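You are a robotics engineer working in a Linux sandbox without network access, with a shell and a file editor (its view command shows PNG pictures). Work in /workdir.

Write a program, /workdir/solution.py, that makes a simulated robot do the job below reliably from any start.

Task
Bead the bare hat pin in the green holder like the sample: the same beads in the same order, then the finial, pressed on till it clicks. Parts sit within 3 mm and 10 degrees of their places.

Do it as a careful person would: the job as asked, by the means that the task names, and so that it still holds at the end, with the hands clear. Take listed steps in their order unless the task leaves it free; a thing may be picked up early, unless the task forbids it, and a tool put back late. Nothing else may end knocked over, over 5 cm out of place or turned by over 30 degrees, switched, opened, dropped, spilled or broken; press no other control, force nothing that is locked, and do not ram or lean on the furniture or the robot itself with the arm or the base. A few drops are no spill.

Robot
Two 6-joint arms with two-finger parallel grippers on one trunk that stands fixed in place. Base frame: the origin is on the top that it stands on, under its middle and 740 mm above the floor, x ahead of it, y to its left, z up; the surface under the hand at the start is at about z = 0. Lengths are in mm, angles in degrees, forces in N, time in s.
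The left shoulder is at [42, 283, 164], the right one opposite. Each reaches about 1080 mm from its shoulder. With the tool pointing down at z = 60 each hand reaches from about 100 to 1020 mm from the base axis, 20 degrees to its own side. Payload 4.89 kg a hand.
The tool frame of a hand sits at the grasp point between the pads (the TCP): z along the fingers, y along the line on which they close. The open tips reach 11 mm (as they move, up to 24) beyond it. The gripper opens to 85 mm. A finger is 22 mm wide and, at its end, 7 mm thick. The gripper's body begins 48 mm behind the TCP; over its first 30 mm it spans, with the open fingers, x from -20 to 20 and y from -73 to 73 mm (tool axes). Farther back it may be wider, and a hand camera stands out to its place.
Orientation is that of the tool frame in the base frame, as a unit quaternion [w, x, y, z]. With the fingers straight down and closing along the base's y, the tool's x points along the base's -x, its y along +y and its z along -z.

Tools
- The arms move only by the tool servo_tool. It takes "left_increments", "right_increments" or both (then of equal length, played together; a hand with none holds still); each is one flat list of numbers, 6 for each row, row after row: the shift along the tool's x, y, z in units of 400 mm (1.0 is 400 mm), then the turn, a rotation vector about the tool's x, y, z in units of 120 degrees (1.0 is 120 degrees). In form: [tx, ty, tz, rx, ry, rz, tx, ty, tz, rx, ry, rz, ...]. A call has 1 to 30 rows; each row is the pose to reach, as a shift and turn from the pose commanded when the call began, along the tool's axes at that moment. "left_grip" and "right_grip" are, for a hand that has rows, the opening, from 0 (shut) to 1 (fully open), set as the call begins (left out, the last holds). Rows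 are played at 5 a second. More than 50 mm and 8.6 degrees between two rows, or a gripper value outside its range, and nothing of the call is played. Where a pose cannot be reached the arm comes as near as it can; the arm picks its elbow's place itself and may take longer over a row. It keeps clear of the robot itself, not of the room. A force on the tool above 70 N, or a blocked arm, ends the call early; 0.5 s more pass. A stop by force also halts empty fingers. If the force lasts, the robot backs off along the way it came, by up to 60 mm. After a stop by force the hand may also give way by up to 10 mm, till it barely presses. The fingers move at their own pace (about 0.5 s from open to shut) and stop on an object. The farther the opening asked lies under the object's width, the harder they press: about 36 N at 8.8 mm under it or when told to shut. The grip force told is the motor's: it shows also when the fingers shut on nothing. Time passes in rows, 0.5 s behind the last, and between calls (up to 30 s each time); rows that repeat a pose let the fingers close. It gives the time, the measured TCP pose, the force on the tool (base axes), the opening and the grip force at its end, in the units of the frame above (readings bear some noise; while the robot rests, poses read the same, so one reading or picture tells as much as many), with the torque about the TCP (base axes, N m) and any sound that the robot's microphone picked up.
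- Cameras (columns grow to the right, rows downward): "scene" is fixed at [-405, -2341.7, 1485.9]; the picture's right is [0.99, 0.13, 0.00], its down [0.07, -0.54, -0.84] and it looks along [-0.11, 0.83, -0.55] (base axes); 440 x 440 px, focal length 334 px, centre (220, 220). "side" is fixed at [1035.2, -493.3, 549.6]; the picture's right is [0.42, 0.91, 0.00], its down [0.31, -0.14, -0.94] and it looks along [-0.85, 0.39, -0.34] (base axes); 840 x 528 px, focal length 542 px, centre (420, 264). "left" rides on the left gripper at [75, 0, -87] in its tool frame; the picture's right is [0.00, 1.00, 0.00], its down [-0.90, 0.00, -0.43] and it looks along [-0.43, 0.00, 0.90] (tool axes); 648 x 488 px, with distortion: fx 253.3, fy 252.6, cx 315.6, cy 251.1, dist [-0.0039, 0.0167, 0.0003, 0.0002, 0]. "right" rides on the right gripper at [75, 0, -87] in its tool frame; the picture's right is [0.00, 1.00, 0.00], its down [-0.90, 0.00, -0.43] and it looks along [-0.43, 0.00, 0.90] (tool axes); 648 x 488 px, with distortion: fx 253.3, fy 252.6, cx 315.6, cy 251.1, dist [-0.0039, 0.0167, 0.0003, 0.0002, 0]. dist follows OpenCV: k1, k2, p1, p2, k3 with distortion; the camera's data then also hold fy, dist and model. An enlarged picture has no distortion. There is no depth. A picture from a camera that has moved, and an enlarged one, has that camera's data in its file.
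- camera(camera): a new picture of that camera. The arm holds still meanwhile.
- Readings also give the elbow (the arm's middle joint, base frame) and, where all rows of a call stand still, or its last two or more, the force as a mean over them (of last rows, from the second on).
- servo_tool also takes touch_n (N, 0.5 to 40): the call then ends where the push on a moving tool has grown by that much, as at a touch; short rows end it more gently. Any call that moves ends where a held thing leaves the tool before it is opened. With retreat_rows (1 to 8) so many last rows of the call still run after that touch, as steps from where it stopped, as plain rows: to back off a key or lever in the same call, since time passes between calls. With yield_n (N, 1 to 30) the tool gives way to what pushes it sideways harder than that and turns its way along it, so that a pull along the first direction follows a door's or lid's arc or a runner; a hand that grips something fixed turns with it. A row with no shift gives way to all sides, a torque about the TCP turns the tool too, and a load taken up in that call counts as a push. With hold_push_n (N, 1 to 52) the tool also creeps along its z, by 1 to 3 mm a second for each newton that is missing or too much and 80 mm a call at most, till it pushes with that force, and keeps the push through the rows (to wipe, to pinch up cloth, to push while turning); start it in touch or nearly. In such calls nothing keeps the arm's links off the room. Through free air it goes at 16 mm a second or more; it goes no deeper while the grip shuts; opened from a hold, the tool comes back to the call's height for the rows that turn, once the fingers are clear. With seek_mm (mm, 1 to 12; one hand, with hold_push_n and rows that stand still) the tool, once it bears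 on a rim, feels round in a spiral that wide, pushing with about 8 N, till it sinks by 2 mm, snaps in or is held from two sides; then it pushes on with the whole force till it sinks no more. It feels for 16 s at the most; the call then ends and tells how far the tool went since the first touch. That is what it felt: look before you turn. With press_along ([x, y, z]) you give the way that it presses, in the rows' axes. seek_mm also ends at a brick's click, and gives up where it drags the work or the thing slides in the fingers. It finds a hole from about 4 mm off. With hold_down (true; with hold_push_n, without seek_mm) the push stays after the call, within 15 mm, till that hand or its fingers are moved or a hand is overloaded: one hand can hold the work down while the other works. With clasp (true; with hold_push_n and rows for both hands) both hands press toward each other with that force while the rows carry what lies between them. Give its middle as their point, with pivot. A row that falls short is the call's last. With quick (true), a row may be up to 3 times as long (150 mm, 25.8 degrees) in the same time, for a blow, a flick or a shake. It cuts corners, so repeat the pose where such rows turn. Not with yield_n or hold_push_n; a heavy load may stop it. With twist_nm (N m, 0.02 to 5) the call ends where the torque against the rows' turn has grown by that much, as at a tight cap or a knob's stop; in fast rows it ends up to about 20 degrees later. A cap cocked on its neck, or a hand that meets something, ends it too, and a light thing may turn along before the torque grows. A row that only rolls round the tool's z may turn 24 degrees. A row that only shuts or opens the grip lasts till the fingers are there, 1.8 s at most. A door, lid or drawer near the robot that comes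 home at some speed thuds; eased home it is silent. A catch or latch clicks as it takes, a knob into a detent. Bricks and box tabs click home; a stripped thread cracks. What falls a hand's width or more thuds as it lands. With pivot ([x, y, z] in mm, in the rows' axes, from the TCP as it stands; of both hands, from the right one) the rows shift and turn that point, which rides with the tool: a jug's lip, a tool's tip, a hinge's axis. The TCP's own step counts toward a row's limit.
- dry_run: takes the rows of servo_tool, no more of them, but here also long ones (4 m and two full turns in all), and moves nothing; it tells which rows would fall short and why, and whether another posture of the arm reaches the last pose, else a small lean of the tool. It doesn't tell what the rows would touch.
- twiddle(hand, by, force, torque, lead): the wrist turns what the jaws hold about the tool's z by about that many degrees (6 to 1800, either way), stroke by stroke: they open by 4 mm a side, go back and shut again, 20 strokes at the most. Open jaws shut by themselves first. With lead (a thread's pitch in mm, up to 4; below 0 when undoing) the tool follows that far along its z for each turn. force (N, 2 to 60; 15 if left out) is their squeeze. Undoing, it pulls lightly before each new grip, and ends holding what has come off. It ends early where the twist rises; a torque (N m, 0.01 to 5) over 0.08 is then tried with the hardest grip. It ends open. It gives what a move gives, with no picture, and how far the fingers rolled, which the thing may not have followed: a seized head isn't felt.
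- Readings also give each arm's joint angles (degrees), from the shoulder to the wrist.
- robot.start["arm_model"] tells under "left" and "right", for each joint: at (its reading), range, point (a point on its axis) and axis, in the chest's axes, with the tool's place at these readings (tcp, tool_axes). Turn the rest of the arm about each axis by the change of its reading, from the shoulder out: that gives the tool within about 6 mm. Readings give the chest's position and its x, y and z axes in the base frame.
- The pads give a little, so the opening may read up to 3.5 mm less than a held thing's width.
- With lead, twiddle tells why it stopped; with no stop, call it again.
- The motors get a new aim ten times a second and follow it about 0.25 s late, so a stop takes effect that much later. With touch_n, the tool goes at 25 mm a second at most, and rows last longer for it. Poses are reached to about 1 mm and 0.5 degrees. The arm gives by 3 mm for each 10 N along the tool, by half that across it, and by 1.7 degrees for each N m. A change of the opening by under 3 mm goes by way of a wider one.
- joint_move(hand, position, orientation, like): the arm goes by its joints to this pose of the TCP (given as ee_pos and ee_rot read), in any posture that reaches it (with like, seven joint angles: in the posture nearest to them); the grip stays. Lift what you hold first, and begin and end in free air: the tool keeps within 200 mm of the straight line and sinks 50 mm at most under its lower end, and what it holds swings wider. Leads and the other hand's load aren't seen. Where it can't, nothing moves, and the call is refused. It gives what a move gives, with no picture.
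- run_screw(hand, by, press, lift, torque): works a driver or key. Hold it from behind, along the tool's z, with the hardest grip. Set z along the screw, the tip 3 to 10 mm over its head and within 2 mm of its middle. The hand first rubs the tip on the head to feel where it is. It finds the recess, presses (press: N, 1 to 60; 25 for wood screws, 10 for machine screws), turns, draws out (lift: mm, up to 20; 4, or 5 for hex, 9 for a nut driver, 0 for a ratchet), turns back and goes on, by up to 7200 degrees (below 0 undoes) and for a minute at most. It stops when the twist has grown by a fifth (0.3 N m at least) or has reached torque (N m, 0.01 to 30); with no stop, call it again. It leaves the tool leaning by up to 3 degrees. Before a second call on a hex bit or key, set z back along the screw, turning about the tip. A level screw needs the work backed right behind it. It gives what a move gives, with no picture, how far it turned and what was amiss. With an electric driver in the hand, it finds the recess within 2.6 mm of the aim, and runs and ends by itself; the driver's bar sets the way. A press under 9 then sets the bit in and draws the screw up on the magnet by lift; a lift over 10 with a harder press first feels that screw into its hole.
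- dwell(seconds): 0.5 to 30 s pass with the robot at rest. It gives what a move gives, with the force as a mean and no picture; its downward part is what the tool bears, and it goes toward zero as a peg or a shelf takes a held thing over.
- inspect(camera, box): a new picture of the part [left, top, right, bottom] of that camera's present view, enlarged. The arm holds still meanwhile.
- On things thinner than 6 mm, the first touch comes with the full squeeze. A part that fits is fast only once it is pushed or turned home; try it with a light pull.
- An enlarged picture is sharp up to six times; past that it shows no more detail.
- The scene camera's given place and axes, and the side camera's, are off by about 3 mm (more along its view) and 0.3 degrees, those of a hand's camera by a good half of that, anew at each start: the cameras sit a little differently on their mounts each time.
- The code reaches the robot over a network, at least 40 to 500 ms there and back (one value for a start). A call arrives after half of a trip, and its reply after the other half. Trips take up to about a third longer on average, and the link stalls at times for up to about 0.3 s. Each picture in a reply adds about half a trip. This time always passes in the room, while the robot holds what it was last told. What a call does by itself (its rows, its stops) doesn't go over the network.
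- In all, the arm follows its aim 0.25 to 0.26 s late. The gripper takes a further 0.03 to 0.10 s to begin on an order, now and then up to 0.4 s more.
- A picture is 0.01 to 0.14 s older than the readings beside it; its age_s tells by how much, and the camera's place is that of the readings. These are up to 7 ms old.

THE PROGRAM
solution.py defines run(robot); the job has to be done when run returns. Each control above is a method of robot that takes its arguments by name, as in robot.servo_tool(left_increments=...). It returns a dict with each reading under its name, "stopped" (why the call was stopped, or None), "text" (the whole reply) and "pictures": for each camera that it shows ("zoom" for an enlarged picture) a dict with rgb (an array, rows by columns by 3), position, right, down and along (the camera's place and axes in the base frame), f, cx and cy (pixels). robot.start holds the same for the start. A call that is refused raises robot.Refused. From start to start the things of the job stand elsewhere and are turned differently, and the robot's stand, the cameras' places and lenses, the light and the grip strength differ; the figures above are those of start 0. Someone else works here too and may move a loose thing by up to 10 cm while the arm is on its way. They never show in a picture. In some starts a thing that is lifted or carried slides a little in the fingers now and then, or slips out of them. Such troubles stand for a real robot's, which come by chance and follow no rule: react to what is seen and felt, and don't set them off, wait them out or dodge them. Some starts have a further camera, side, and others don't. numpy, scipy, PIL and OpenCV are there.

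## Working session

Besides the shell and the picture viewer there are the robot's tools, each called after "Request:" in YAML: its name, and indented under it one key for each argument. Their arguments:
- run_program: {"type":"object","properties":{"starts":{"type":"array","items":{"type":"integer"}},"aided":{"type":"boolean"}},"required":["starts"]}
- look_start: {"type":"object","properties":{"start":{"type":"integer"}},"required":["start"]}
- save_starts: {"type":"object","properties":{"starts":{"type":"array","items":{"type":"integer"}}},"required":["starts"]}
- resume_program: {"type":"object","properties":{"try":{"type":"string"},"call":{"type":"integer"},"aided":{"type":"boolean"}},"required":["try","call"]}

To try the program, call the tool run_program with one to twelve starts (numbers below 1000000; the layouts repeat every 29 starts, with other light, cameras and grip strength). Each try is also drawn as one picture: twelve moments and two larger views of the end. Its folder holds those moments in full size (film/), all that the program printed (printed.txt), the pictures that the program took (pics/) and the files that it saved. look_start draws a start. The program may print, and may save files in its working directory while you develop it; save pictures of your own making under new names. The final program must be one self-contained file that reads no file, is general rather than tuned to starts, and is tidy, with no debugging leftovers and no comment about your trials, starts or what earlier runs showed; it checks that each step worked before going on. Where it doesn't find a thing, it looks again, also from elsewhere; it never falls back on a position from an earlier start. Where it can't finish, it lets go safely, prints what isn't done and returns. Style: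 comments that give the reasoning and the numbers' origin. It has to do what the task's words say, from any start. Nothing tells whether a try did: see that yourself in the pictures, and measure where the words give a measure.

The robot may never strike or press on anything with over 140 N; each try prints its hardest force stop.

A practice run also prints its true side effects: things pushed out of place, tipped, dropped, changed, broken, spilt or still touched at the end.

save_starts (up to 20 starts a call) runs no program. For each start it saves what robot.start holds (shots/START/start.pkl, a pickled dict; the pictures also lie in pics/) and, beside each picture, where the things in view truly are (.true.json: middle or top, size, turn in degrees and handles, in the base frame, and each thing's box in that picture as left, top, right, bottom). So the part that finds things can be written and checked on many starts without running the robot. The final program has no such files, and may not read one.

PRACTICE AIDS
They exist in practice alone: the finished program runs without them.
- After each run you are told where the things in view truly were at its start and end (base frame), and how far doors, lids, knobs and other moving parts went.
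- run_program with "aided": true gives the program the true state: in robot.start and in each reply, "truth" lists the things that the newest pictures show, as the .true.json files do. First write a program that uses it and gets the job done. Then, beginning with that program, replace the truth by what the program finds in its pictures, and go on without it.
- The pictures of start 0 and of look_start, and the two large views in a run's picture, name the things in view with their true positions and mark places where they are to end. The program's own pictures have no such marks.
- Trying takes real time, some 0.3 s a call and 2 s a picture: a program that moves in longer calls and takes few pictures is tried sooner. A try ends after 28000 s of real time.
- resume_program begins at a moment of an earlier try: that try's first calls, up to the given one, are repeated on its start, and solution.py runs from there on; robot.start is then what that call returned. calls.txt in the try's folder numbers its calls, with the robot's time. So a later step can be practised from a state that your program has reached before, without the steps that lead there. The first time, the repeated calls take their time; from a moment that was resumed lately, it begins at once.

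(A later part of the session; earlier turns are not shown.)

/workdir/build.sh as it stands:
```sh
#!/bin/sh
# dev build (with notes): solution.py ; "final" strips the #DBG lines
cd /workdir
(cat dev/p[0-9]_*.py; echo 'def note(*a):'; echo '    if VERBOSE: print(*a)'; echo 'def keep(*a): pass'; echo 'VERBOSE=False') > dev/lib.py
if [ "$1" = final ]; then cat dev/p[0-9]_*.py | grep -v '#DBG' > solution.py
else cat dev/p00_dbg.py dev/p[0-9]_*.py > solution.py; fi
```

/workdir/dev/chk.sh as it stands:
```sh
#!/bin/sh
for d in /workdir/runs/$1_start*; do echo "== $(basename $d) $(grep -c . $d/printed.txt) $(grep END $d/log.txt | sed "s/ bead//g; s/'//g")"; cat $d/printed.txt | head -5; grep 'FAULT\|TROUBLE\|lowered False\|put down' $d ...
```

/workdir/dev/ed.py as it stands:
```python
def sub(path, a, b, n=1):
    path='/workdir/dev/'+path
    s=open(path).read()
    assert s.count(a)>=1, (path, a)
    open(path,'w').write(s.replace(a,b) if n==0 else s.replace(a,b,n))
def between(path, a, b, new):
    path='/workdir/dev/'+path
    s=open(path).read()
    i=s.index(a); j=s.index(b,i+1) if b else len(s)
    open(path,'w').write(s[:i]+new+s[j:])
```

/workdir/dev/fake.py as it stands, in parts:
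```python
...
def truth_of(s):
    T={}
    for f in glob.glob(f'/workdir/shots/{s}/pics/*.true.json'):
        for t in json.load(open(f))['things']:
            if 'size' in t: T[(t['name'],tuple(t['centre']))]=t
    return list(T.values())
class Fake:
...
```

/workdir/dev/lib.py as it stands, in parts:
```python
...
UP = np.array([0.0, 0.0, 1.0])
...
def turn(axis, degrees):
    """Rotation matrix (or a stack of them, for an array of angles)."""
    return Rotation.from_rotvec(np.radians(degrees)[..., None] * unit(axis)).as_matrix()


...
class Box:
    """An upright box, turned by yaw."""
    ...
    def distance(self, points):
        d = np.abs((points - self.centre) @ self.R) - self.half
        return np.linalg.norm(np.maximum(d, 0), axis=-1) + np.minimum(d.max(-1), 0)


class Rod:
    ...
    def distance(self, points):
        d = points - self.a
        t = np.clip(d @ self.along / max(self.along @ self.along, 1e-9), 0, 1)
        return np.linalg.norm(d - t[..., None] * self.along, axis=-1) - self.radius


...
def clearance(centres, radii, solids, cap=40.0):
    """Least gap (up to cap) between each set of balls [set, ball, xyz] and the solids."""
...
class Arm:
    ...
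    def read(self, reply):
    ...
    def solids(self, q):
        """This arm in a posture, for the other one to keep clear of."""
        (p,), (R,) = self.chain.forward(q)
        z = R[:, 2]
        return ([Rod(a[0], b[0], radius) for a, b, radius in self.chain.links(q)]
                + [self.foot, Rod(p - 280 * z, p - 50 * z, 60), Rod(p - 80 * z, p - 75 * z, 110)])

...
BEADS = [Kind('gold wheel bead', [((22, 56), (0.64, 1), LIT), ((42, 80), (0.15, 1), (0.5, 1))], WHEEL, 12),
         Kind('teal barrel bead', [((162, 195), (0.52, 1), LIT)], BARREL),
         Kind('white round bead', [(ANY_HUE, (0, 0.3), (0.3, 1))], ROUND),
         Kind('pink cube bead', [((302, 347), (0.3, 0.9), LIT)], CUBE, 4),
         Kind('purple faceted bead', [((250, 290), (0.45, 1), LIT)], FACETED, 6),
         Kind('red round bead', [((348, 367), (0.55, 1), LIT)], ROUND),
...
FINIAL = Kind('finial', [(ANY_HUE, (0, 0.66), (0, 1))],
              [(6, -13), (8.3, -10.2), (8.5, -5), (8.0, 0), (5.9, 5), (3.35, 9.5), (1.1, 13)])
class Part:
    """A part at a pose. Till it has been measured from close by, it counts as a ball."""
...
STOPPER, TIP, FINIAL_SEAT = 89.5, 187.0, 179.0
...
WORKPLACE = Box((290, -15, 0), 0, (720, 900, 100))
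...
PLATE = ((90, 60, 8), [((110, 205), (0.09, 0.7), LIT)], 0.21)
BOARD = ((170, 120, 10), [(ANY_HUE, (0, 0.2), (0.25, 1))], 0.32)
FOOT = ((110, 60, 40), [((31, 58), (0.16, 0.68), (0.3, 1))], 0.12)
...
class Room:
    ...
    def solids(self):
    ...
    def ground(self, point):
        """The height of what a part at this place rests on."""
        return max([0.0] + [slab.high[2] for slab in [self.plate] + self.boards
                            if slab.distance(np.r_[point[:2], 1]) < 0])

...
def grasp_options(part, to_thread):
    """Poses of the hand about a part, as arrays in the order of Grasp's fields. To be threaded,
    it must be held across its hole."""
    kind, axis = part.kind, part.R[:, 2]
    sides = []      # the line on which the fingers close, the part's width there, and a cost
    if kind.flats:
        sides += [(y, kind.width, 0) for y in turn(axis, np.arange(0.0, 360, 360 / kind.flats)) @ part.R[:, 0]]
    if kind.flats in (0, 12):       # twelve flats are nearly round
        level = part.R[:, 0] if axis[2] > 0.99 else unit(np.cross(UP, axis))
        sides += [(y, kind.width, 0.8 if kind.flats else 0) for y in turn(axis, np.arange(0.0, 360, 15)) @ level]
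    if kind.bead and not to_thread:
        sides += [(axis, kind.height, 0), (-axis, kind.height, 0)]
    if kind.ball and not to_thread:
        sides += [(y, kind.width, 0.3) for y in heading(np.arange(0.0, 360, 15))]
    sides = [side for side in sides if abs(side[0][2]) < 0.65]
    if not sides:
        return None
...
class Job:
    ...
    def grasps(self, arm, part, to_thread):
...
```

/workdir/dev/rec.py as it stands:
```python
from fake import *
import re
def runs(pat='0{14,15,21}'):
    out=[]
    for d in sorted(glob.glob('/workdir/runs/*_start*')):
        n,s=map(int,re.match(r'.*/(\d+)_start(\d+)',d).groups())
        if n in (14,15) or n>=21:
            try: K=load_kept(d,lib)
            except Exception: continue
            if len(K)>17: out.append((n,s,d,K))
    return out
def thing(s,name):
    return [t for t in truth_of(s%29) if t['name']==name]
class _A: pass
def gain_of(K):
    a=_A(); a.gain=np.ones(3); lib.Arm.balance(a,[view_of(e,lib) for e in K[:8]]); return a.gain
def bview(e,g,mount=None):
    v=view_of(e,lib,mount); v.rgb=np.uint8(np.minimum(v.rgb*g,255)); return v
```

Request:
run_program:
  starts: [135,137,138,140,143,145,147,149,151,153,155,157]

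```text
start 135: the program ran to its end; ended at 426 s after 181 calls; force stops 0; side effects: none; picture: runs/024_start135/film.png
truly, at the start (base frame, mm): gold wheel bead middle [508.0, 27.0, 5.0], turned -10.0 degrees; teal barrel bead middle [282.0, -29.0, 10.0], turned -140.0 degrees; white round bead middle [229.0, -75.0, 9.0], turned 52.0 degrees; pink cube bead middle [198.0, -9.0, 8.0], turned -146.0 degrees; purple faceted bead middle [504.0, -87.0, 7.0], turned 78.0 degrees; gold wheel bead middle [255.0, -119.0, 5.0], turned 165.0 degrees; pin finial middle [253.0, -33.0, 13.0], turned 61.0 degrees; sample hat pin middle [580.0, -71.0, 115.0], turned -72.0 degrees; bare hat pin middle [350.0, -60.0, 100.0], turned -90.0 degrees; bead board middle [340.0, 140.0, 8.0], turned -90.0 degrees; blue cube bead middle [310.0, 140.0, 18.0], turned -90.0 degrees; red round bead middle [370.0, -288.0, 19.0], turned -90.0 degrees; orange barrel bead middle [310.0, -260.0, 20.0], turned -90.0 degrees; bead board middle [340.0, -260.0, 8.0], turned -90.0 degrees
truly, at the end (base frame, mm): gold wheel bead middle [508.0, 27.0, 5.0], turned -10.0 degrees; teal barrel bead middle [377.0, -162.0, 8.0], turned -121.0 degrees; white round bead middle [229.0, -75.0, 9.0], turned 52.0 degrees; pink cube bead middle [198.0, -9.0, 8.0], turned -146.0 degrees; purple faceted bead middle [504.0, -87.0, 7.0], turned 78.0 degrees; gold wheel bead middle [350.0, -60.0, 95.0], turned 180.0 degrees; pin finial middle [233.0, -20.0, 8.0], turned 58.0 degrees
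Not done: the teal barrel bead is not on the pin after ten tries (neither hand can get at the teal barrel bead). On the pin: gold wheel bead.

start 137: the program ran to its end; ended at 579 s after 240 calls; force stops 0; side effects: none; picture: runs/024_start137/film.png
truly, at the start (base frame, mm): gold wheel bead middle [431.0, -24.0, 5.0], turned -127.0 degrees; teal barrel bead middle [255.0, -182.0, 10.0], turned -52.0 degrees; white round bead middle [121.0, -63.0, 9.0], turned 27.0 degrees; pink cube bead middle [183.0, -167.0, 8.0], turned -98.0 degrees; purple faceted bead middle [339.0, 78.0, 17.0], turned -120.0 degrees; gold wheel bead middle [122.0, -282.0, 5.0], turned -137.0 degrees; pin finial middle [231.0, -51.0, 13.0], turned -125.0 degrees; sample hat pin middle [465.0, -216.0, 115.0], turned -91.0 degrees; bare hat pin middle [300.0, -110.0, 100.0], turned -90.0 degrees; red round bead middle [320.0, -338.0, 19.0], turned -90.0 degrees; bead board middle [290.0, -310.0, 8.0], turned -90.0 degrees; orange barrel bead middle [260.0, -310.0, 20.0], turned -90.0 degrees
truly, at the end (base frame, mm): gold wheel bead middle [431.0, -24.0, 5.0], turned -127.0 degrees; teal barrel bead middle [659.0, 111.0, 8.0], turned -48.0 degrees; white round bead middle [121.0, -63.0, 9.0], turned 27.0 degrees; pink cube bead middle [183.0, -167.0, 8.0], turned -98.0 degrees; purple faceted bead middle [339.0, 78.0, 17.0], turned -120.0 degrees; gold wheel bead middle [300.0, -110.0, 95.0], turned -105.0 degrees; pin finial middle [231.0, -51.0, 13.0], turned -125.0 degrees
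truly, parts that move: vacuum pot switch turns from 0 (shut) to 90 (open) degrees: 0 at the start, 0 to 0 on the way, 0 at the end; vacuum pot lid turns from 0 (shut) to 100 (open) degrees: -0 at the start, -0 to -0 on the way, -0 at the end; vacuum pot vent turns from 0 (shut) to 90 (open) degrees: 0 at the start, 0 to 0 on the way, 0 at the end
Not done: no teal barrel bead was found. On the pin: gold wheel bead.

start 138: the program ran to its end; ended at 1214 s after 422 calls; force stops 0; side effects: none; picture: runs/024_start138/film.png
truly, at the start (base frame, mm): gold wheel bead middle [220.0, 77.0, 15.0], turned 36.0 degrees; teal barrel bead middle [185.0, -250.0, 8.0], turned -169.0 degrees; white round bead middle [334.0, -34.0, 9.0], turned 128.0 degrees; pink cube bead middle [393.0, -241.0, 8.0], turned -63.0 degrees; purple faceted bead middle [269.0, -28.0, 7.0], turned 5.0 degrees; gold wheel bead middle [71.0, -117.0, 5.0], turned -132.0 degrees; pin finial middle [371.0, -119.0, 13.0], turned -104.0 degrees; sample hat pin middle [466.0, -98.0, 115.0], turned -122.0 degrees; vacuum pot lid middle [920.0, 180.0, 198.0], turned to -0.0 degrees (shut 0.0, open 100.0); vacuum pot switch middle [855.0, 52.0, 98.0], turned to 0.0 degrees (shut 0.0, open 90.0); red round bead middle [263.0, -380.0, 19.0], turned -81.0 degrees
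truly, at the end (base frame, mm): gold wheel bead middle [-67.0, -4.0, 5.0], turned 116.0 degrees; teal barrel bead middle [249.0, -110.0, 110.0], turned 180.0 degrees; white round bead middle [249.0, -111.0, 129.0], turned 143.0 degrees; pink cube bead middle [249.0, -110.0, 146.0], turned -60.0 degrees; purple faceted bead middle [249.0, -111.0, 161.0], turned 105.0 degrees; gold wheel bead middle [250.0, -110.0, 95.0], turned -133.0 degrees; pin finial middle [371.0, -119.0, 13.0], turned -104.0 degrees
truly, parts that move: vacuum pot lid turns from 0 (shut) to 100 (open) degrees: -0 at the start, -0 to -0 on the way, -0 at the end; vacuum pot switch turns from 0 (shut) to 90 (open) degrees: 0 at the start, 0 to 0 on the way, 0 at the end; vacuum pot vent turns from 0 (shut) to 90 (open) degrees: 0 at the start, 0 to 0 on the way, 0 at the end
Not done: no gold wheel bead was found. On the pin: gold wheel bead, teal barrel bead, white round bead, pink cube bead, purple faceted bead.

start 140: the program ran to its end; ended at 595 s after 230 calls; force stops 0; side effects: hp bead on the floor; picture: runs/024_start140/film.png
truly, at the start (base frame, mm): gold wheel bead middle [425.0, -97.0, 5.0], turned -106.0 degrees; teal barrel bead middle [401.0, 13.0, 10.0], turned 139.0 degrees; white round bead middle [275.0, -29.0, 10.0], turned 88.0 degrees; pink cube bead middle [218.0, -4.0, 8.0], turned 43.0 degrees; purple faceted bead middle [411.0, -140.0, 7.0], turned -11.0 degrees; gold wheel bead middle [270.0, -166.0, 15.0], turned -148.0 degrees; pin finial middle [268.0, 0.0, 13.0], turned -161.0 degrees; bare hat pin middle [350.0, -60.0, 100.0], turned -90.0 degrees; sample hat pin middle [518.0, -42.0, 115.0], turned -50.0 degrees; letter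 a type middle [376.0, -543.0, 20.0], turned -90.0 degrees; letter d type middle [376.0, -595.0, 20.0], turned -90.0 degrees; blue cube bead middle [310.0, 140.0, 18.0], turned -90.0 degrees; bead board middle [340.0, 140.0, 8.0], turned -90.0 degrees
truly, at the end (base frame, mm): gold wheel bead middle [351.0, -60.0, 95.0], turned -135.0 degrees; teal barrel bead middle [-291.0, 500.0, -732.0], turned 102.0 degrees; white round bead middle [275.0, -29.0, 10.0], turned 88.0 degrees; pink cube bead middle [218.0, -4.0, 8.0], turned 43.0 degrees; purple faceted bead middle [411.0, -140.0, 7.0], turned -11.0 degrees; gold wheel bead middle [270.0, -166.0, 15.0], turned -148.0 degrees; pin finial middle [268.0, 0.0, 13.0], turned -161.0 degrees
truly, parts that move: vacuum pot switch turns from 0 (shut) to 90 (open) degrees: 0 at the start, 0 to 0 on the way, 0 at the end; vacuum pot lid turns from 0 (shut) to 100 (open) degrees: -0 at the start, -0 to -0 on the way, -0 at the end
Not done: no teal barrel bead was found. On the pin: gold wheel bead.

start 143: the program ran to its end; ended at 679 s after 286 calls; force stops 0; side effects: none; picture: runs/024_start143/film.png
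truly, at the start (base frame, mm): gold wheel bead middle [374.0, 0.0, 5.0], turned 71.0 degrees; teal barrel bead middle [142.0, -127.0, 10.0], turned -141.0 degrees; white round bead middle [224.0, -111.0, 9.0], turned -157.0 degrees; pink cube bead middle [178.0, -78.0, 8.0], turned 115.0 degrees; gold wheel bead middle [313.0, -282.0, 15.0], turned 143.0 degrees; pin finial middle [274.0, -5.0, 13.0], turned 32.0 degrees; sample hat pin middle [402.0, -121.0, 115.0], turned -69.0 degrees; bare hat pin middle [300.0, -110.0, 100.0], turned -90.0 degrees; red round bead middle [337.0, -365.0, 19.0], turned -107.0 degrees; bead board middle [316.0, -329.0, 8.0], turned -107.0 degrees; orange barrel bead middle [288.0, -320.0, 20.0], turned -107.0 degrees; bead board middle [321.0, 133.0, 8.0], turned -78.0 degrees; blue cube bead middle [291.0, 127.0, 18.0], turned -78.0 degrees
truly, at the end (base frame, mm): gold wheel bead middle [301.0, -110.0, 95.0], turned 90.0 degrees; teal barrel bead middle [300.0, -110.0, 110.0], turned -142.0 degrees; white round bead middle [300.0, -110.0, 129.0], turned -141.0 degrees; pink cube bead middle [300.0, -110.0, 146.0], turned 47.0 degrees; purple faceted bead middle [301.0, -111.0, 161.0], turned 91.0 degrees; gold wheel bead middle [300.0, -110.0, 173.0], turned 152.0 degrees; pin finial middle [300.0, -110.0, 192.0], turned 28.0 degrees
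truly, parts that move: vacuum pot switch turns from 0 (shut) to 90 (open) degrees: 0 at the start, 0 to 0 on the way, 0 at the end

start 145: the program ran to its end; ended at 709 s after 311 calls; force stops 0; side effects: none; picture: runs/024_start145/film.png
truly, at the start (base frame, mm): white round bead middle [249.0, 234.0, 9.0], turned -53.0 degrees; pink cube bead middle [227.0, -77.0, 8.0], turned 15.0 degrees; purple faceted bead middle [53.0, 132.0, 7.0], turned -167.0 degrees; pin finial middle [202.0, -152.0, 13.0], turned 103.0 degrees; sample hat pin middle [416.0, -68.0, 115.0], turned -69.0 degrees; red round bead middle [350.0, -360.0, 19.0], turned -66.0 degrees; bead board middle [290.0, 90.0, 8.0], turned -90.0 degrees; blue cube bead middle [260.0, 90.0, 18.0], turned -90.0 degrees
truly, at the end (base frame, mm): gold wheel bead middle [300.0, -110.0, 95.0], turned 166.0 degrees; teal barrel bead middle [301.0, -111.0, 110.0], turned -71.0 degrees; white round bead middle [300.0, -110.0, 129.0], turned -50.0 degrees; pink cube bead middle [300.0, -110.0, 146.0], turned -29.0 degrees; purple faceted bead middle [300.0, -110.0, 161.0], turned 0.0 degrees; gold wheel bead middle [301.0, -111.0, 173.0], turned 121.0 degrees; pin finial middle [300.0, -110.0, 192.0], turned 108.0 degrees

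start 147: the program ran to its end; ended at 817 s after 313 calls; force stops 0; side effects: none; picture: runs/024_start147/film.png
truly, at the start (base frame, mm): gold wheel bead middle [399.0, -72.0, 5.0], turned 85.0 degrees; teal barrel bead middle [410.0, 6.0, 10.0], turned 55.0 degrees; white round bead middle [341.0, -131.0, 10.0], turned -28.0 degrees; pink cube bead middle [237.0, -291.0, 8.0], turned 31.0 degrees; gold wheel bead middle [454.0, -46.0, 5.0], turned 4.0 degrees; pin finial middle [464.0, 226.0, 13.0], turned -136.0 degrees; sample hat pin middle [510.0, -201.0, 115.0], turned -67.0 degrees; bead board middle [340.0, 140.0, 8.0], turned -90.0 degrees; blue cube bead middle [310.0, 140.0, 18.0], turned -90.0 degrees; bare hat pin middle [350.0, -60.0, 100.0], turned -90.0 degrees; letter a type middle [376.0, -543.0, 20.0], turned -90.0 degrees
truly, at the end (base frame, mm): gold wheel bead middle [350.0, -60.0, 95.0], turned 73.0 degrees; teal barrel bead middle [349.0, -59.0, 110.0], turned 36.0 degrees; white round bead middle [979.0, -95.0, -510.0], turned 3.0 degrees; pink cube bead middle [237.0, -291.0, 8.0], turned 31.0 degrees; purple faceted bead middle [203.0, -83.0, 7.0], turned 100.0 degrees; gold wheel bead middle [454.0, -46.0, 5.0], turned 4.0 degrees; pin finial middle [464.0, 226.0, 13.0], turned -136.0 degrees
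truly, parts that move: vacuum pot switch turns from 0 (shut) to 90 (open) degrees: 0 at the start, 0 to 0 on the way, 0 at the end; vacuum pot lid turns from 0 (shut) to 100 (open) degrees: -0 at the start, -0 to -0 on the way, -0 at the end
Not done: no white round bead was found. On the pin: gold wheel bead, teal barrel bead.

start 149: the program ran to its end; ended at 737 s after 300 calls; force stops 0; side effects: none; picture: runs/024_start149/film.png
truly, at the start (base frame, mm): gold wheel bead middle [458.0, -58.0, 5.0], turned 119.0 degrees; white round bead middle [440.0, 63.0, 9.0], turned 68.0 degrees; pink cube bead middle [253.0, -176.0, 8.0], turned -46.0 degrees; gold wheel bead middle [418.0, -55.0, 5.0], turned 164.0 degrees; sample hat pin middle [468.0, -158.0, 115.0], turned -68.0 degrees; red round bead middle [370.0, -288.0, 19.0], turned -90.0 degrees; bare hat pin middle [350.0, -60.0, 100.0], turned -90.0 degrees; bead board middle [340.0, -260.0, 8.0], turned -90.0 degrees
truly, at the end (base frame, mm): gold wheel bead middle [349.0, -61.0, 173.0], turned -105.0 degrees; white round bead middle [349.0, -60.0, 129.0], turned 174.0 degrees; pink cube bead middle [349.0, -60.0, 146.0], turned -60.0 degrees; purple faceted bead middle [349.0, -60.0, 161.0], turned -150.0 degrees; gold wheel bead middle [350.0, -60.0, 95.0], turned -178.0 degrees; pin finial middle [350.0, -60.0, 192.0], turned 166.0 degrees

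start 151: the program ran to its end; ended at 589 s after 231 calls; force stops 0; side effects: hp bead on the floor; picture: runs/024_start151/film.png
truly, at the start (base frame, mm): gold wheel bead middle [347.0, 20.0, 5.0], turned 149.0 degrees; teal barrel bead middle [73.0, -12.0, 10.0], turned 22.0 degrees; white round bead middle [251.0, 13.0, 19.0], turned 104.0 degrees; pink cube bead middle [98.0, -205.0, 8.0], turned -112.0 degrees; purple faceted bead middle [69.0, -123.0, 7.0], turned -70.0 degrees; gold wheel bead middle [396.0, -123.0, 5.0], turned 49.0 degrees; pin finial middle [351.0, 66.0, 13.0], turned 171.0 degrees; vacuum pot lid middle [920.0, 230.0, 198.0], turned to -0.0 degrees (shut 0.0, open 100.0); vacuum pot switch middle [855.0, 102.0, 98.0], turned to 0.0 degrees (shut 0.0, open 90.0); sample hat pin middle [463.0, -50.0, 115.0], turned -97.0 degrees; vacuum pot middle [920.0, 220.0, 130.0], turned 0.0 degrees
truly, at the end (base frame, mm): gold wheel bead middle [347.0, 20.0, 5.0], turned 149.0 degrees; white round bead middle [251.0, 13.0, 19.0], turned 104.0 degrees; pink cube bead middle [98.0, -205.0, 8.0], turned -112.0 degrees; purple faceted bead middle [69.0, -123.0, 7.0], turned -70.0 degrees; gold wheel bead middle [250.0, -61.0, 95.0], turned 45.0 degrees; pin finial middle [351.0, 66.0, 13.0], turned 171.0 degrees
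truly, parts that move: vacuum pot lid turns from 0 (shut) to 100 (open) degrees: -0 at the start, -0 to -0 on the way, -0 at the end; vacuum pot switch turns from 0 (shut) to 90 (open) degrees: 0 at the start, 0 to 0 on the way, 0 at the end; vacuum pot vent turns from 0 (shut) to 90 (open) degrees: 0 at the start, 0 to 0 on the way, 0 at the end
Not done: no teal barrel bead was found. On the pin: gold wheel bead.

start 153: the program ran to its end; ended at 707 s after 293 calls; force stops 0; side effects: none; picture: runs/024_start153/film.png
truly, at the start (base frame, mm): white round bead middle [433.0, 62.0, 9.0], turned 142.0 degrees; pink cube bead middle [162.0, 19.0, 8.0], turned 0.0 degrees; purple faceted bead middle [228.0, 71.0, 7.0], turned -71.0 degrees; gold wheel bead middle [381.0, -32.0, 5.0], turned -160.0 degrees; pin finial middle [237.0, 297.0, 8.0], turned -2.0 degrees; bare hat pin middle [250.0, -10.0, 100.0], turned -90.0 degrees; sample hat pin middle [407.0, -164.0, 115.0], turned -116.0 degrees; blue cube bead middle [221.0, 184.0, 18.0], turned -88.0 degrees; bead board middle [251.0, 186.0, 8.0], turned -88.0 degrees
truly, at the end (base frame, mm): gold wheel bead middle [251.0, -10.0, 95.0], turned -136.0 degrees; teal barrel bead middle [250.0, -10.0, 110.0], turned -128.0 degrees; white round bead middle [251.0, -10.0, 129.0], turned 127.0 degrees; pink cube bead middle [250.0, -11.0, 146.0], turned -32.0 degrees; gold wheel bead middle [381.0, -32.0, 5.0], turned -160.0 degrees; pin finial middle [237.0, 297.0, 8.0], turned -2.0 degrees
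truly, parts that move: vacuum pot switch turns from 0 (shut) to 90 (open) degrees: 0 at the start, 0 to 0 on the way, 0 at the end; vacuum pot lid turns from 0 (shut) to 100 (open) degrees: -0 at the start, -0 to -0 on the way, -0 at the end
Not done: no purple faceted bead was found. On the pin: gold wheel bead, teal barrel bead, white round bead, pink cube bead.

start 155: the program ran to its end; ended at 852 s after 351 calls; force stops 0; side effects: none; picture: runs/024_start155/film.png
truly, at the start (base frame, mm): teal barrel bead middle [387.0, -121.0, 8.0], turned -102.0 degrees; white round bead middle [375.0, -140.0, 9.0], turned 113.0 degrees; pink cube bead middle [262.0, 50.0, 8.0], turned 106.0 degrees; gold wheel bead middle [400.0, -241.0, 5.0], turned -78.0 degrees; pin finial middle [401.0, 35.0, 23.0], turned 18.0 degrees; bead board middle [406.0, 91.0, 8.0], turned -106.0 degrees; blue cube bead middle [377.0, 99.0, 18.0], turned -106.0 degrees; sample hat pin middle [523.0, -176.0, 115.0], turned -110.0 degrees; bare hat pin middle [300.0, -110.0, 100.0], turned -90.0 degrees
truly, at the end (base frame, mm): gold wheel bead middle [300.0, -109.0, 95.0], turned 104.0 degrees; teal barrel bead middle [300.0, -110.0, 110.0], turned -117.0 degrees; white round bead middle [299.0, -109.0, 129.0], turned 99.0 degrees; pink cube bead middle [299.0, -110.0, 146.0], turned 90.0 degrees; purple faceted bead middle [361.0, 261.0, 10.0], turned -162.0 degrees; gold wheel bead middle [400.0, -241.0, 5.0], turned -78.0 degrees; pin finial middle [401.0, 35.0, 23.0], turned 18.0 degrees
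truly, parts that move: vacuum pot switch turns from 0 (shut) to 90 (open) degrees: 0 at the start, 0 to 0 on the way, 0 at the end
Not done: the purple faceted bead is not on the pin after ten tries (the purple faceted bead slipped out of the fingers). On the pin: gold wheel bead, teal barrel bead, white round bead, pink cube bead.

start 157: the program ran to its end; ended at 602 s after 232 calls; force stops 0; side effects: none; picture: runs/024_start157/film.png
truly, at the start (base frame, mm): gold wheel bead middle [159.0, 179.0, 5.0], turned 34.0 degrees; teal barrel bead middle [260.0, -48.0, 10.0], turned -180.0 degrees; white round bead middle [196.0, -107.0, 9.0], turned -54.0 degrees; pink cube bead middle [455.0, -89.0, 8.0], turned 161.0 degrees; purple faceted bead middle [221.0, -33.0, 7.0], turned -158.0 degrees; gold wheel bead middle [314.0, -11.0, 9.0], turned 40.0 degrees; pin finial middle [424.0, 282.0, 13.0], turned -167.0 degrees; bare hat pin middle [350.0, -60.0, 100.0], turned -90.0 degrees; sample hat pin middle [542.0, -85.0, 115.0], turned -124.0 degrees; red round bead middle [370.0, -288.0, 19.0], turned -90.0 degrees; orange barrel bead middle [310.0, -260.0, 20.0], turned -90.0 degrees; bead board middle [340.0, -260.0, 8.0], turned -90.0 degrees; bead board middle [340.0, 140.0, 8.0], turned -90.0 degrees; blue cube bead middle [310.0, 140.0, 18.0], turned -90.0 degrees
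truly, at the end (base frame, mm): gold wheel bead middle [350.0, -59.0, 95.0], turned -30.0 degrees; teal barrel bead middle [513.0, -568.0, 8.0], turned -78.0 degrees; white round bead middle [196.0, -107.0, 9.0], turned -54.0 degrees; pink cube bead middle [455.0, -89.0, 8.0], turned 161.0 degrees; purple faceted bead middle [221.0, -33.0, 7.0], turned -158.0 degrees; gold wheel bead middle [314.0, -11.0, 9.0], turned 40.0 degrees; pin finial middle [424.0, 282.0, 13.0], turned -167.0 degrees
truly, parts that move: vacuum pot switch turns from 0 (shut) to 90 (open) degrees: 0 at the start, 0 to 0 on the way, 0 at the end; vacuum pot lid turns from 0 (shut) to 100 (open) degrees: -0 at the start, -0 to -0 on the way, -0 at the end
Not done: no teal barrel bead was found. On the pin: gold wheel bead.
```

```bash
cd /workdir; dev/chk.sh 024 | grep -v 'slipped out\|Not done' | cut -c1-110; grep -v 'play\|on.pin\|..tip\|spot' runs/024_start155/log.txt | sed -n '/FAULT drop.*purple/,$p' | head -30 | cut -c1-170
```

```text
== 024_start135 1 [80 123s] END [gold wheel]
[0 1s] FAULT plan {6: 1, 1: 0} loose finial False
[29 52s] FAULT drop on the way teal barrel bead [303.1 -34.8 239.9]
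[37 61s] TROUBLE neither hand can get at the teal barrel bead
[43 70s] TROUBLE neither hand can get at the teal barrel bead
[49 79s] TROUBLE neither hand can get at the teal barrel bead
[54 86s] TROUBLE neither hand can get at the teal barrel bead
[59 93s] TROUBLE neither hand can get at the teal barrel bead
[64 100s] TROUBLE neither hand can get at the teal barrel bead
[69 108s] TROUBLE neither hand can get at the teal barrel bead
[74 115s] TROUBLE neither hand can get at the teal barrel bead
[79 123s] TROUBLE neither hand can get at the teal barrel bead
== 024_start137 1 [105 114s] END [gold wheel]
[0 1s] FAULT plan {1: 1, 3: 0} loose finial False
[24 45s]    lowered False [ 0.22 -0.33  2.16] of 96.5 [0.4 0.5 1.1] 17.0
[30 53s] FAULT drop at the pin teal barrel bead [ 306.7 -106.7  223.3]
== 024_start138 1 [159 222s] END [gold wheel, teal barrel, white round, pink cube, purple faceted]
[0 2s] FAULT plan {4: 0, 5: 1} loose finial False
[42 65s] FAULT drop on the way purple faceted bead [261.  -56.6 243.3]
[56 81s] FAULT drop at the pin gold wheel bead [ 243.8 -108.6  222.5]
== 024_start140 1 [102 108s] END [gold wheel]
[0 1s] FAULT plan {1: 1, 3: 0} loose finial True
[27 49s] FAULT drop at the pin teal barrel bead [345.  -53.9 222.8]
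== 024_start143 0 [81 129s] END [gold wheel, teal barrel, white round, pink cube, purple faceted, gold wheel, 
[0 1s] FAULT plan {3: 0, 6: 0} loose finial False
[37 64s] FAULT drop on the way pink cube bead [219.6 -83.5 240.4]
[61 93s] FAULT drop on the way finial [289.9 -40.2 241.7]
[72 111s] TROUBLE the hand met something on its way to the finial
== 024_start145 0 [86 124s] END [gold wheel, teal barrel, white round, pink cube, purple faceted, gold wheel, 
[0 2s] FAULT plan {3: 0, 4: 0} loose finial False
[38 65s] FAULT drop on the way pink cube bead [248.8 -84.  240. ]
[52 84s] FAULT drop on the way purple faceted bead [225.7  31.6 167.8]
[71 106s] TROUBLE the right arm was stopped on its way (stopped in row 15 (right hand): the held thing left th
[80 120s]    put down [ 160.  -260.     8.7] [ 0.91 -0.09 -0.86]
== 024_start147 1 [136 158s] END [gold wheel, teal barrel]
[0 1s] FAULT plan {2: 1, 3: 1} loose finial True
[33 57s] FAULT drop at the pin white round bead [344.  -51.6 218.4]
== 024_start149 0 [87 124s] END [gold wheel, teal barrel, white round, pink cube, purple faceted, gold wheel, 
[0 1s] FAULT plan {5: 1, 2: 0} loose finial False
[33 59s] FAULT drop on the way white round bead [413.1  42.3 241.5]
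[59 94s] FAULT drop at the pin gold wheel bead [346.5 -66.1 219.7]
== 024_start151 1 [102 112s] END [gold wheel]
[0 1s] FAULT plan {1: 0, 2: 1} loose finial False
[27 53s] FAULT drop on the way teal barrel bead [ 158.  -186.   622.2]
== 024_start153 1 [117 129s] END [gold wheel, teal barrel, white round, pink cube]
[0 2s] FAULT plan {4: 1, 5: 1} loose finial True
[42 71s] FAULT drop at the pin purple faceted bead [253.1  -6.9 223.1]
== 024_start155 1 [99 150s] END [gold wheel, teal barrel, white round, pink cube]
[0 1s] FAULT plan {1: 1, 4: 0} loose finial False
[30 50s]    put down [ 420.   -100.      8.68] [ 0.3  -0.12 -2.45]
[35 57s] FAULT drop at the pin teal barrel bead [ 299.5 -126.2  207.9]
[49 76s] FAULT drop on the way purple faceted bead [277.5 -52.5 241.9]
[66 93s]    put down [360.   260.     9.85] [-1.03 -0.55 -1.83]
[70 100s]    put down [360.   260.     9.85] [-0.87 -0.44 -1.51]
[74 107s]    put down [360.   260.     9.84] [-0.69 -0.03 -1.37]
[78 115s]    put down [360.   260.     9.86] [-0.68  0.44 -1.72]
[82 122s]    put down [360.   260.     9.88] [-0.33  0.8  -1.46]
[86 129s]    put down [360.   260.     9.85] [-0.33 -0.24 -0.5 ]
== 024_start157 1 [103 111s] END [gold wheel]
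[0 1s] FAULT plan {1: 1, 4: 0} loose finial True
[28 50s] FAULT drop at the pin teal barrel bead [350.  -68.8 223.4]
[49 76s] FAULT drop on the way purple faceted bead [277.5 -52.5 241.9]
[49 76s] TROUBLE the purple faceted bead slipped out of the fingers
[64 90s]    measure purple faceted bead 1 [350.55 264.74   9.56] 92 [0.84 0.87 0.78]
[65 93s]    measure purple faceted bead 2 [350.34 265.06   8.82] 90 [0.82 0.89 0.89]
[65 93s] grasp right purple faceted bead 0.04 z [ 0. -0. -1.] y [-0.22  0.98 -0.  ] at [ 0.   -0.   16.56] 24.0
[66 93s]    confirm [0.12 0.05 0.  ] [0.84 0.  ] 1.0
[66 93s]    gripped 13.8 [-1.55 -0.74 -0.18] [-0.3 -0.3  0. ]
[66 93s]    put down [360.   260.     9.85] [-1.03 -0.55 -1.83]
[67 95s]    measure purple faceted bead 1 [358.67 260.83   9.15] 89 [0.84 0.   1.  ]
[68 97s]    measure purple faceted bead 2 [358.57 260.72   9.18] 90 [0.83 0.   0.98]
[69 100s]    measure purple faceted bead 3 [358.48 260.74   9.24] 90 [0.82 0.87 0.98]
[69 100s] grasp right purple faceted bead 0.1 z [ 0. -0. -1.] y [-0.22  0.98 -0.  ] at [-0.    0.   16.56] 24.0
[70 100s]    confirm [-0.26 -0.2   0.  ] [0.88 0.  ] 1.0
[70 100s]    gripped 14.0 [-0.32 -0.25  0.4 ] [-0.5 -0.1 -0.1]
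[70 100s]    put down [360.   260.     9.85] [-0.87 -0.44 -1.51]
[71 102s]    measure purple faceted bead 1 [358.9  260.74   9.21] 91 [0.84 0.   1.  ]
[72 104s]    measure purple faceted bead 2 [358.93 260.7    9.09] 90 [0.83 0.   1.  ]
[73 107s]    measure purple faceted bead 3 [358.97 260.72   9.17] 90 [0.82 0.85 0.99]
[73 107s] grasp right purple faceted bead 0.11 z [ 0. -0. -1.] y [-0.22  0.97 -0.  ] at [-0.    0.   16.56] 24.0
[74 107s]    confirm [-0.04  0.1   0.  ] [0.84 0.  ] 1.0
[74 107s]    gripped 14.0 [-1.32 -0.46 -0.24] [-0.1  0.4  0. ]
[74 107s]    put down [360.   260.     9.84] [-0.69 -0.03 -1.37]
[75 109s]    measure purple faceted bead 1 [359.03 261.51   9.53] 91 [0.85 0.   0.98]
[76 111s]    measure purple faceted bead 2 [359.14 261.37   9.26] 90 [0.82 0.   0.98]
[77 114s]    measure purple faceted bead 3 [359.1  261.33   9.14] 90 [0.81 0.85 0.99]
[77 115s] grasp right purple faceted bead 0.11 z [ 0. -0. -1.] y [-0.22  0.98 -0.  ] at [ 0.    0.   16.56] 24.0
[78 115s]    confirm [-0.08 -0.02  0.  ] [0.85 0.  ] 1.0
[78 115s]    gripped 14.1 [-0.81 -0.03 -0.31] [ 0.   0.3 -0.3]
[78 115s]    put down [360.   260.     9.86] [-0.68  0.44 -1.72]
[79 116s]    measure purple faceted bead 1 [359.5  262.37   9.11] 91 [0.84 0.   0.96]
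```

```bash
cd /workdir; grep -v 'on.pin\|..tip\|spot' runs/024_start145/log.txt | sed -n '/FAULT drop.*purple/,$p' | grep -v 'play right [0-9]* miss[^a-z]*force[^a-z]*$' | head -60 | cut -c1-250;  grep -v 'play\|on.pin\|..tip\|spot' runs/024_start143/log.txt | sed -n '/FAULT drop.*finial/,$p' | cut -c1-170
```

```text
[52 84s] FAULT drop on the way purple faceted bead [225.7  31.6 167.8]
[52 84s]       play right 8 miss [-0.49 -0.64  0.76] [ 0.03 -0.14  0.35] force [ 0.  -0.7 -0.6]   thud
[52 84s] TROUBLE the purple faceted bead slipped out of the fingers
[59 90s]    measure purple faceted bead 1 [ 68.19 245.12   8.32] 1 [0.84 0.79 0.93]
[60 92s]    measure purple faceted bead 2 [ 67.28 245.46   6.87] 1 [0.83 0.89 0.92]
[60 93s] grasp right purple faceted bead 0.26 z [ 0.  0. -1.] y [-0.39  0.92  0.  ] at [ 0.    0.   18.42] 29.1
[61 93s]    confirm [ 0.23 -0.03  0.  ] [0.85 0.93] 0.85
[61 93s]    gripped 19.4 [-1.41 -0.53 -0.09] [-0.1  0.1 -0.8]
[62 94s]    lowered True [ -0.37   0.58 -32.58] of 32.5 [ 0.5  0.7 -0.1] 19.4
[64 96s]    measure gold wheel bead 1 [ 293.89 -436.76   14.7 ] 0 [0.78 0.83 0.85]
[65 97s]    measure gold wheel bead 2 [ 293.86 -436.82   14.72] 2 [0.8  0.89 0.93]
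[65 101s] grasp right gold wheel bead 1.82 z [-0.11 -0.23 -0.97] y [-0.91  0.42  0.  ] at [-7.5   0.   21.38] 27.4
[66 101s]    confirm [0.51 0.4  0.  ] [0.89 0.93] 1.0
[66 101s]    gripped 17.3 [-0.55 -0.13  0.19] [ 0.5 -1.4  0. ]
[67 102s]    lowered True [ -0.26  -0.35 -18.03] of 18.5 [-0.3  0.4 -0.1] 17.3
[69 104s]    measure finial 1 [ 202.91 -153.73   15.25] 0 [0.86 0.   1.  ]
[70 105s]    measure finial 2 [ 202.54 -152.21   12.41] 1 [0.78 0.   1.  ]
[70 105s] grasp right finial 0.29 z [ 0.  0. -1.] y [-0.97 -0.26  0.  ] at [ 0.    0.   13.49] 27.0
[71 105s]    confirm [0.14 0.17 0.  ] [0.79 0.  ] 1.0
[71 105s]    gripped 17.1 [-1.18 -0.16  0.1 ] [ 0.8 -0.3 -0.2]
[71 106s]       play right 16 miss [-1.29  0.03  1.54] [ 0.04  0.11 -0.26] force [ 0.2  0.5 -0.5] stopped in row 15 (right hand): the held thing left the tool; the commanded pose is now the measured one  thud
[71 106s] TROUBLE the right arm was stopped on its way (stopped in row 15 (right hand): the held thing left the tool; the commanded pose is now the measured one)
[78 118s]    measure finial 1 [  57.34 -279.03    9.17] 91 [0.83 0.   1.  ]
[79 119s]    measure finial 2 [  56.13 -279.32    8.13] 91 [0.83 0.   0.99]
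[79 120s] grasp right finial 0.83 z [ 0.29 -0.41 -0.87] y [-0.82 -0.58 -0.  ] at [-1.19 -0.   22.03] 27.0
[80 120s]    confirm [0.13 0.26 0.  ] [0.78 0.  ] 1.0
[80 120s]    gripped 17.0 [ 3.02 -0.38  2.4 ] [-0.7 -0.1 -0.6]
[80 120s]       play right 15 miss [ 0.91 -0.09  2.14] [-0.07  0.03 -0.29] force [0.  0.9 0. ] stopped in row 15 (right hand): the force on the tool changed by as much as was asked; the commanded pose now lies on the row's line, as far along as the t
[80 120s]    put down [ 160.  -260.     8.7] [ 0.91 -0.09 -0.86]
[81 121s]    measure finial 1 [ 160.59 -260.28    9.14] 90 [0.84 0.   1.  ]
[82 122s]    measure finial 2 [ 160.71 -260.8     8.09] 91 [0.83 0.   1.  ]
[82 122s] grasp right finial 2.84 z [-0.22 -0.14 -0.97] y [-0.81 -0.53  0.26] at [-0.5  -0.   21.44] 21.0
[83 122s]    confirm [0.14 0.22 0.  ] [0.84 0.  ] 1.0
[83 122s]    gripped 16.4 [ 0.65  0.25 -0.81] [ 0.7  0.6 -0.3]
[84 124s]       play right 11 miss [-0.05  0.13  5.28] [ 0.03 -0.16  0.1 ] force [-0.1  0.7  1.2] stopped in row 6 (right hand): the force on the tool changed by as much as was asked; the commanded pose now lies on the row's line, as far along as the
[84 124s]    lowered True [-0.05  0.13 -8.22] of 8.5 [-0.1  0.7  1.2] 16.4
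[86 124s] END ['gold wheel bead', 'teal barrel bead', 'white round bead', 'pink cube bead', 'purple faceted bead', 'gold wheel bead', 'finial']
[61 93s] FAULT drop on the way finial [289.9 -40.2 241.7]
[61 93s] TROUBLE the finial slipped out of the fingers
[65 94s]    measure finial 1 [263.29 186.88  16.11] 100 [0.32 0.   1.  ]
[69 107s]    measure finial 1 [410.9   11.25  10.36] 62 [0.66 0.   0.98]
[70 108s]    measure finial 2 [415.15   7.56  11.36] 2 [0.59 0.   1.  ]
[71 109s]    measure finial 3 [414.53   7.94  12.68] 1 [0.71 0.   1.  ]
[71 111s] grasp right finial 0.78 z [ 0.25 -0.06 -0.97] y [-0.24 -0.97  0.  ] at [-1.71  0.   14.66] 27.0
[72 111s]    confirm [-0.36  0.17  0.  ] [0.82 0.  ] 1.0
[72 111s] TROUBLE the hand met something on its way to the finial
[76 123s]    measure finial 1 [413.85   7.85  14.  ] 0 [0.91 0.   1.  ]
[77 124s]    measure finial 2 [414.46   8.11  12.89] 1 [0.83 0.   1.  ]
[77 127s] grasp right finial 0.67 z [-0.07 -0.25 -0.97] y [-0.97  0.26  0.  ] at [-4.21  0.   13.66] 27.0
[78 127s]    confirm [-0.27 -0.34  0.  ] [0.81 0.  ] 1.0
[78 127s]    gripped 16.8 [0.94 1.74 2.82] [ 0.2 -0.1  0. ]
[79 129s]    lowered True [ 0.03  0.43 -7.88] of 8.5 [ 0.7  0.2 -1.1] 16.5
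[81 129s] END ['gold wheel bead', 'teal barrel bead', 'white round bead', 'pink cube bead', 'purple faceted bead', 'gold wheel bead', 'finial']
```

```bash
cd /workdir/dev; python3 - <<'E'
from ed import *
sub('p5_grasp.py',"""    if kind.flats in (0, 12):       # twelve flats are nearly round
""","""    if kind.flats == 6 and axis[2] < 0.7:       # lying on a flat, it offers only its corners
        sides += [(y, 2 * kind.profile[:, 0].max(), 1.5) for y in turn(axis, np.arange(0.0, 360, 60)) @ part.R[:, 1]]
    if kind.flats in (0, 12):       # twelve flats are nearly round
""")
E
cd ..; ./build.sh; cd dev; cat > ev_grasp.py <<'E'
from rec import *
from lib import *
import multiprocessing as mp, collections
def room_of(s):
    f=Fake(s); job=Job(f); room=job.room; T=truth_of(s)
    d=[d for n,ss,d,K in RUNS if ss%29==s][-1]; L=open(d+'/log.txt').read()
    def slabs(size): return [(np.array(m[0].split(),float),float(m[1])) for m in re.findall(r'slab \(%d, .*?\) \[(.*?)\] (-?\d+)'%size,L)]
    c,y=slabs(90)[0]; room.plate=Box(c,y,PLATE[0]); room.tip=np.r_[c[:2],TIP]
    room.boards=[Box(c,y,BOARD[0]) for c,y in slabs(170)]
    t=[t for t in T if t['name']=='sample hat pin'][0]; room.foot=Box(np.r_[t['centre'][:2],20],t['yaw'],FOOT[0])
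    names={k.name:k for k in BEADS}; names['pin finial']=FINIAL
    room.parts=[Part(names[t['name']],np.array(t['centre'],float),turn(UP,t['yaw']),t['tilt']<5) for t in T if t['name'] in names]
    return job
RUNS=runs()
def one(s):
    job=room_of(s); room=job.room; rng=np.random.default_rng(s); out=[]
    while len(out)<14:
        k=rng.integers(6); kind=(BEADS[:5]+[FINIAL])[k]; lying=rng.random()<0.5
        R=turn(UP,rng.uniform(0,360))
        if lying: R=R@turn([0,1,0],90.0 if not kind.ball else rng.uniform(60,90))
        xy=room.tip[:2]+rng.normal(0,120,2); c=np.r_[xy,0]
        if WORKPLACE.distance(c)>-10: continue
        c[2]=room.ground(c)-(kind.corners@R[2]).min()
        if clearance((c+[0,0,0.3]+kind.corners@R.T)[None],0,room.solids())[0]<0.1 or min(sol.distance(c) for sol in room.solids())<4: continue
        part=Part(kind,c,R,True); room.stack=[BEADS[j] for j in (0,1,2,3,4,0)][:k if k<5 else 6]
        res='none'
        for t in (True,False):
            if any(next(job.grasps(a,part,t),None) for a in job.arms): res='thread' if t else 'move'; break
        near=min(room.solids(),key=lambda sol: sol.distance(c) if sol.high[2]>c[2]+(kind.corners@R[2]).min()+2 else 999)
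        out.append((s,kind.name,lying,res,c.round(),type(near).__name__,near.high[2].round(),round(float(near.distance(c)))))
    return out
if __name__=='__main__':
    with mp.Pool(2) as p: R=[x for r in p.map(one,sorted(set(s%29 for n,s,d,K in RUNS))) for x in r]
    print(collections.Counter((x[2],x[3]) for x in R))
    for x in R:
        if x[3]=='none': print(x)
    print(collections.Counter((x[1],x[2]) for x in R if x[3]=='move'))
E
time OMP_NUM_THREADS=1 python3 ev_grasp.py | sed 's/np.float64//; s/array//'
```

```text
Counter({(False, 'thread'): 197, (True, 'thread'): 183, (True, 'move'): 17, (True, 'none'): 5, (False, 'none'): 4})
(0, 'teal barrel bead', False, 'none', ([459., -68.,  10.]), 'Box', (40.0), 10)
(1, 'white round bead', False, 'none', ([269., -47.,  17.]), 'Drum', (81.0), 14)
(1, 'finial', True, 'none', ([ 213., -158.,    8.]), 'Box', (10.0), 18)
(7, 'finial', True, 'none', ([ 479., -108.,    8.]), 'Box', (40.0), 20)
(16, 'finial', False, 'none', ([370., -64.,  21.]), 'Drum', (154.0), 10)
(18, 'purple faceted bead', False, 'none', ([222., -54.,  15.]), 'Drum', (154.0), 14)
(18, 'purple faceted bead', True, 'none', ([134., -32.,  10.]), 'Box', (8.0), 33)
(25, 'teal barrel bead', True, 'none', ([ 492., -126.,    8.]), 'Box', (40.0), 14)
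(27, 'pink cube bead', True, 'none', ([ 358., -118.,    8.]), 'Box', (40.0), 10)
Counter({('finial', True): 6, ('pink cube bead', True): 6, ('purple faceted bead', True): 3, ('white round bead', True): 1, ('gold wheel bead', True): 1})
real	2m18.265s
user	4m9.847s
sys	0m7.150s
```

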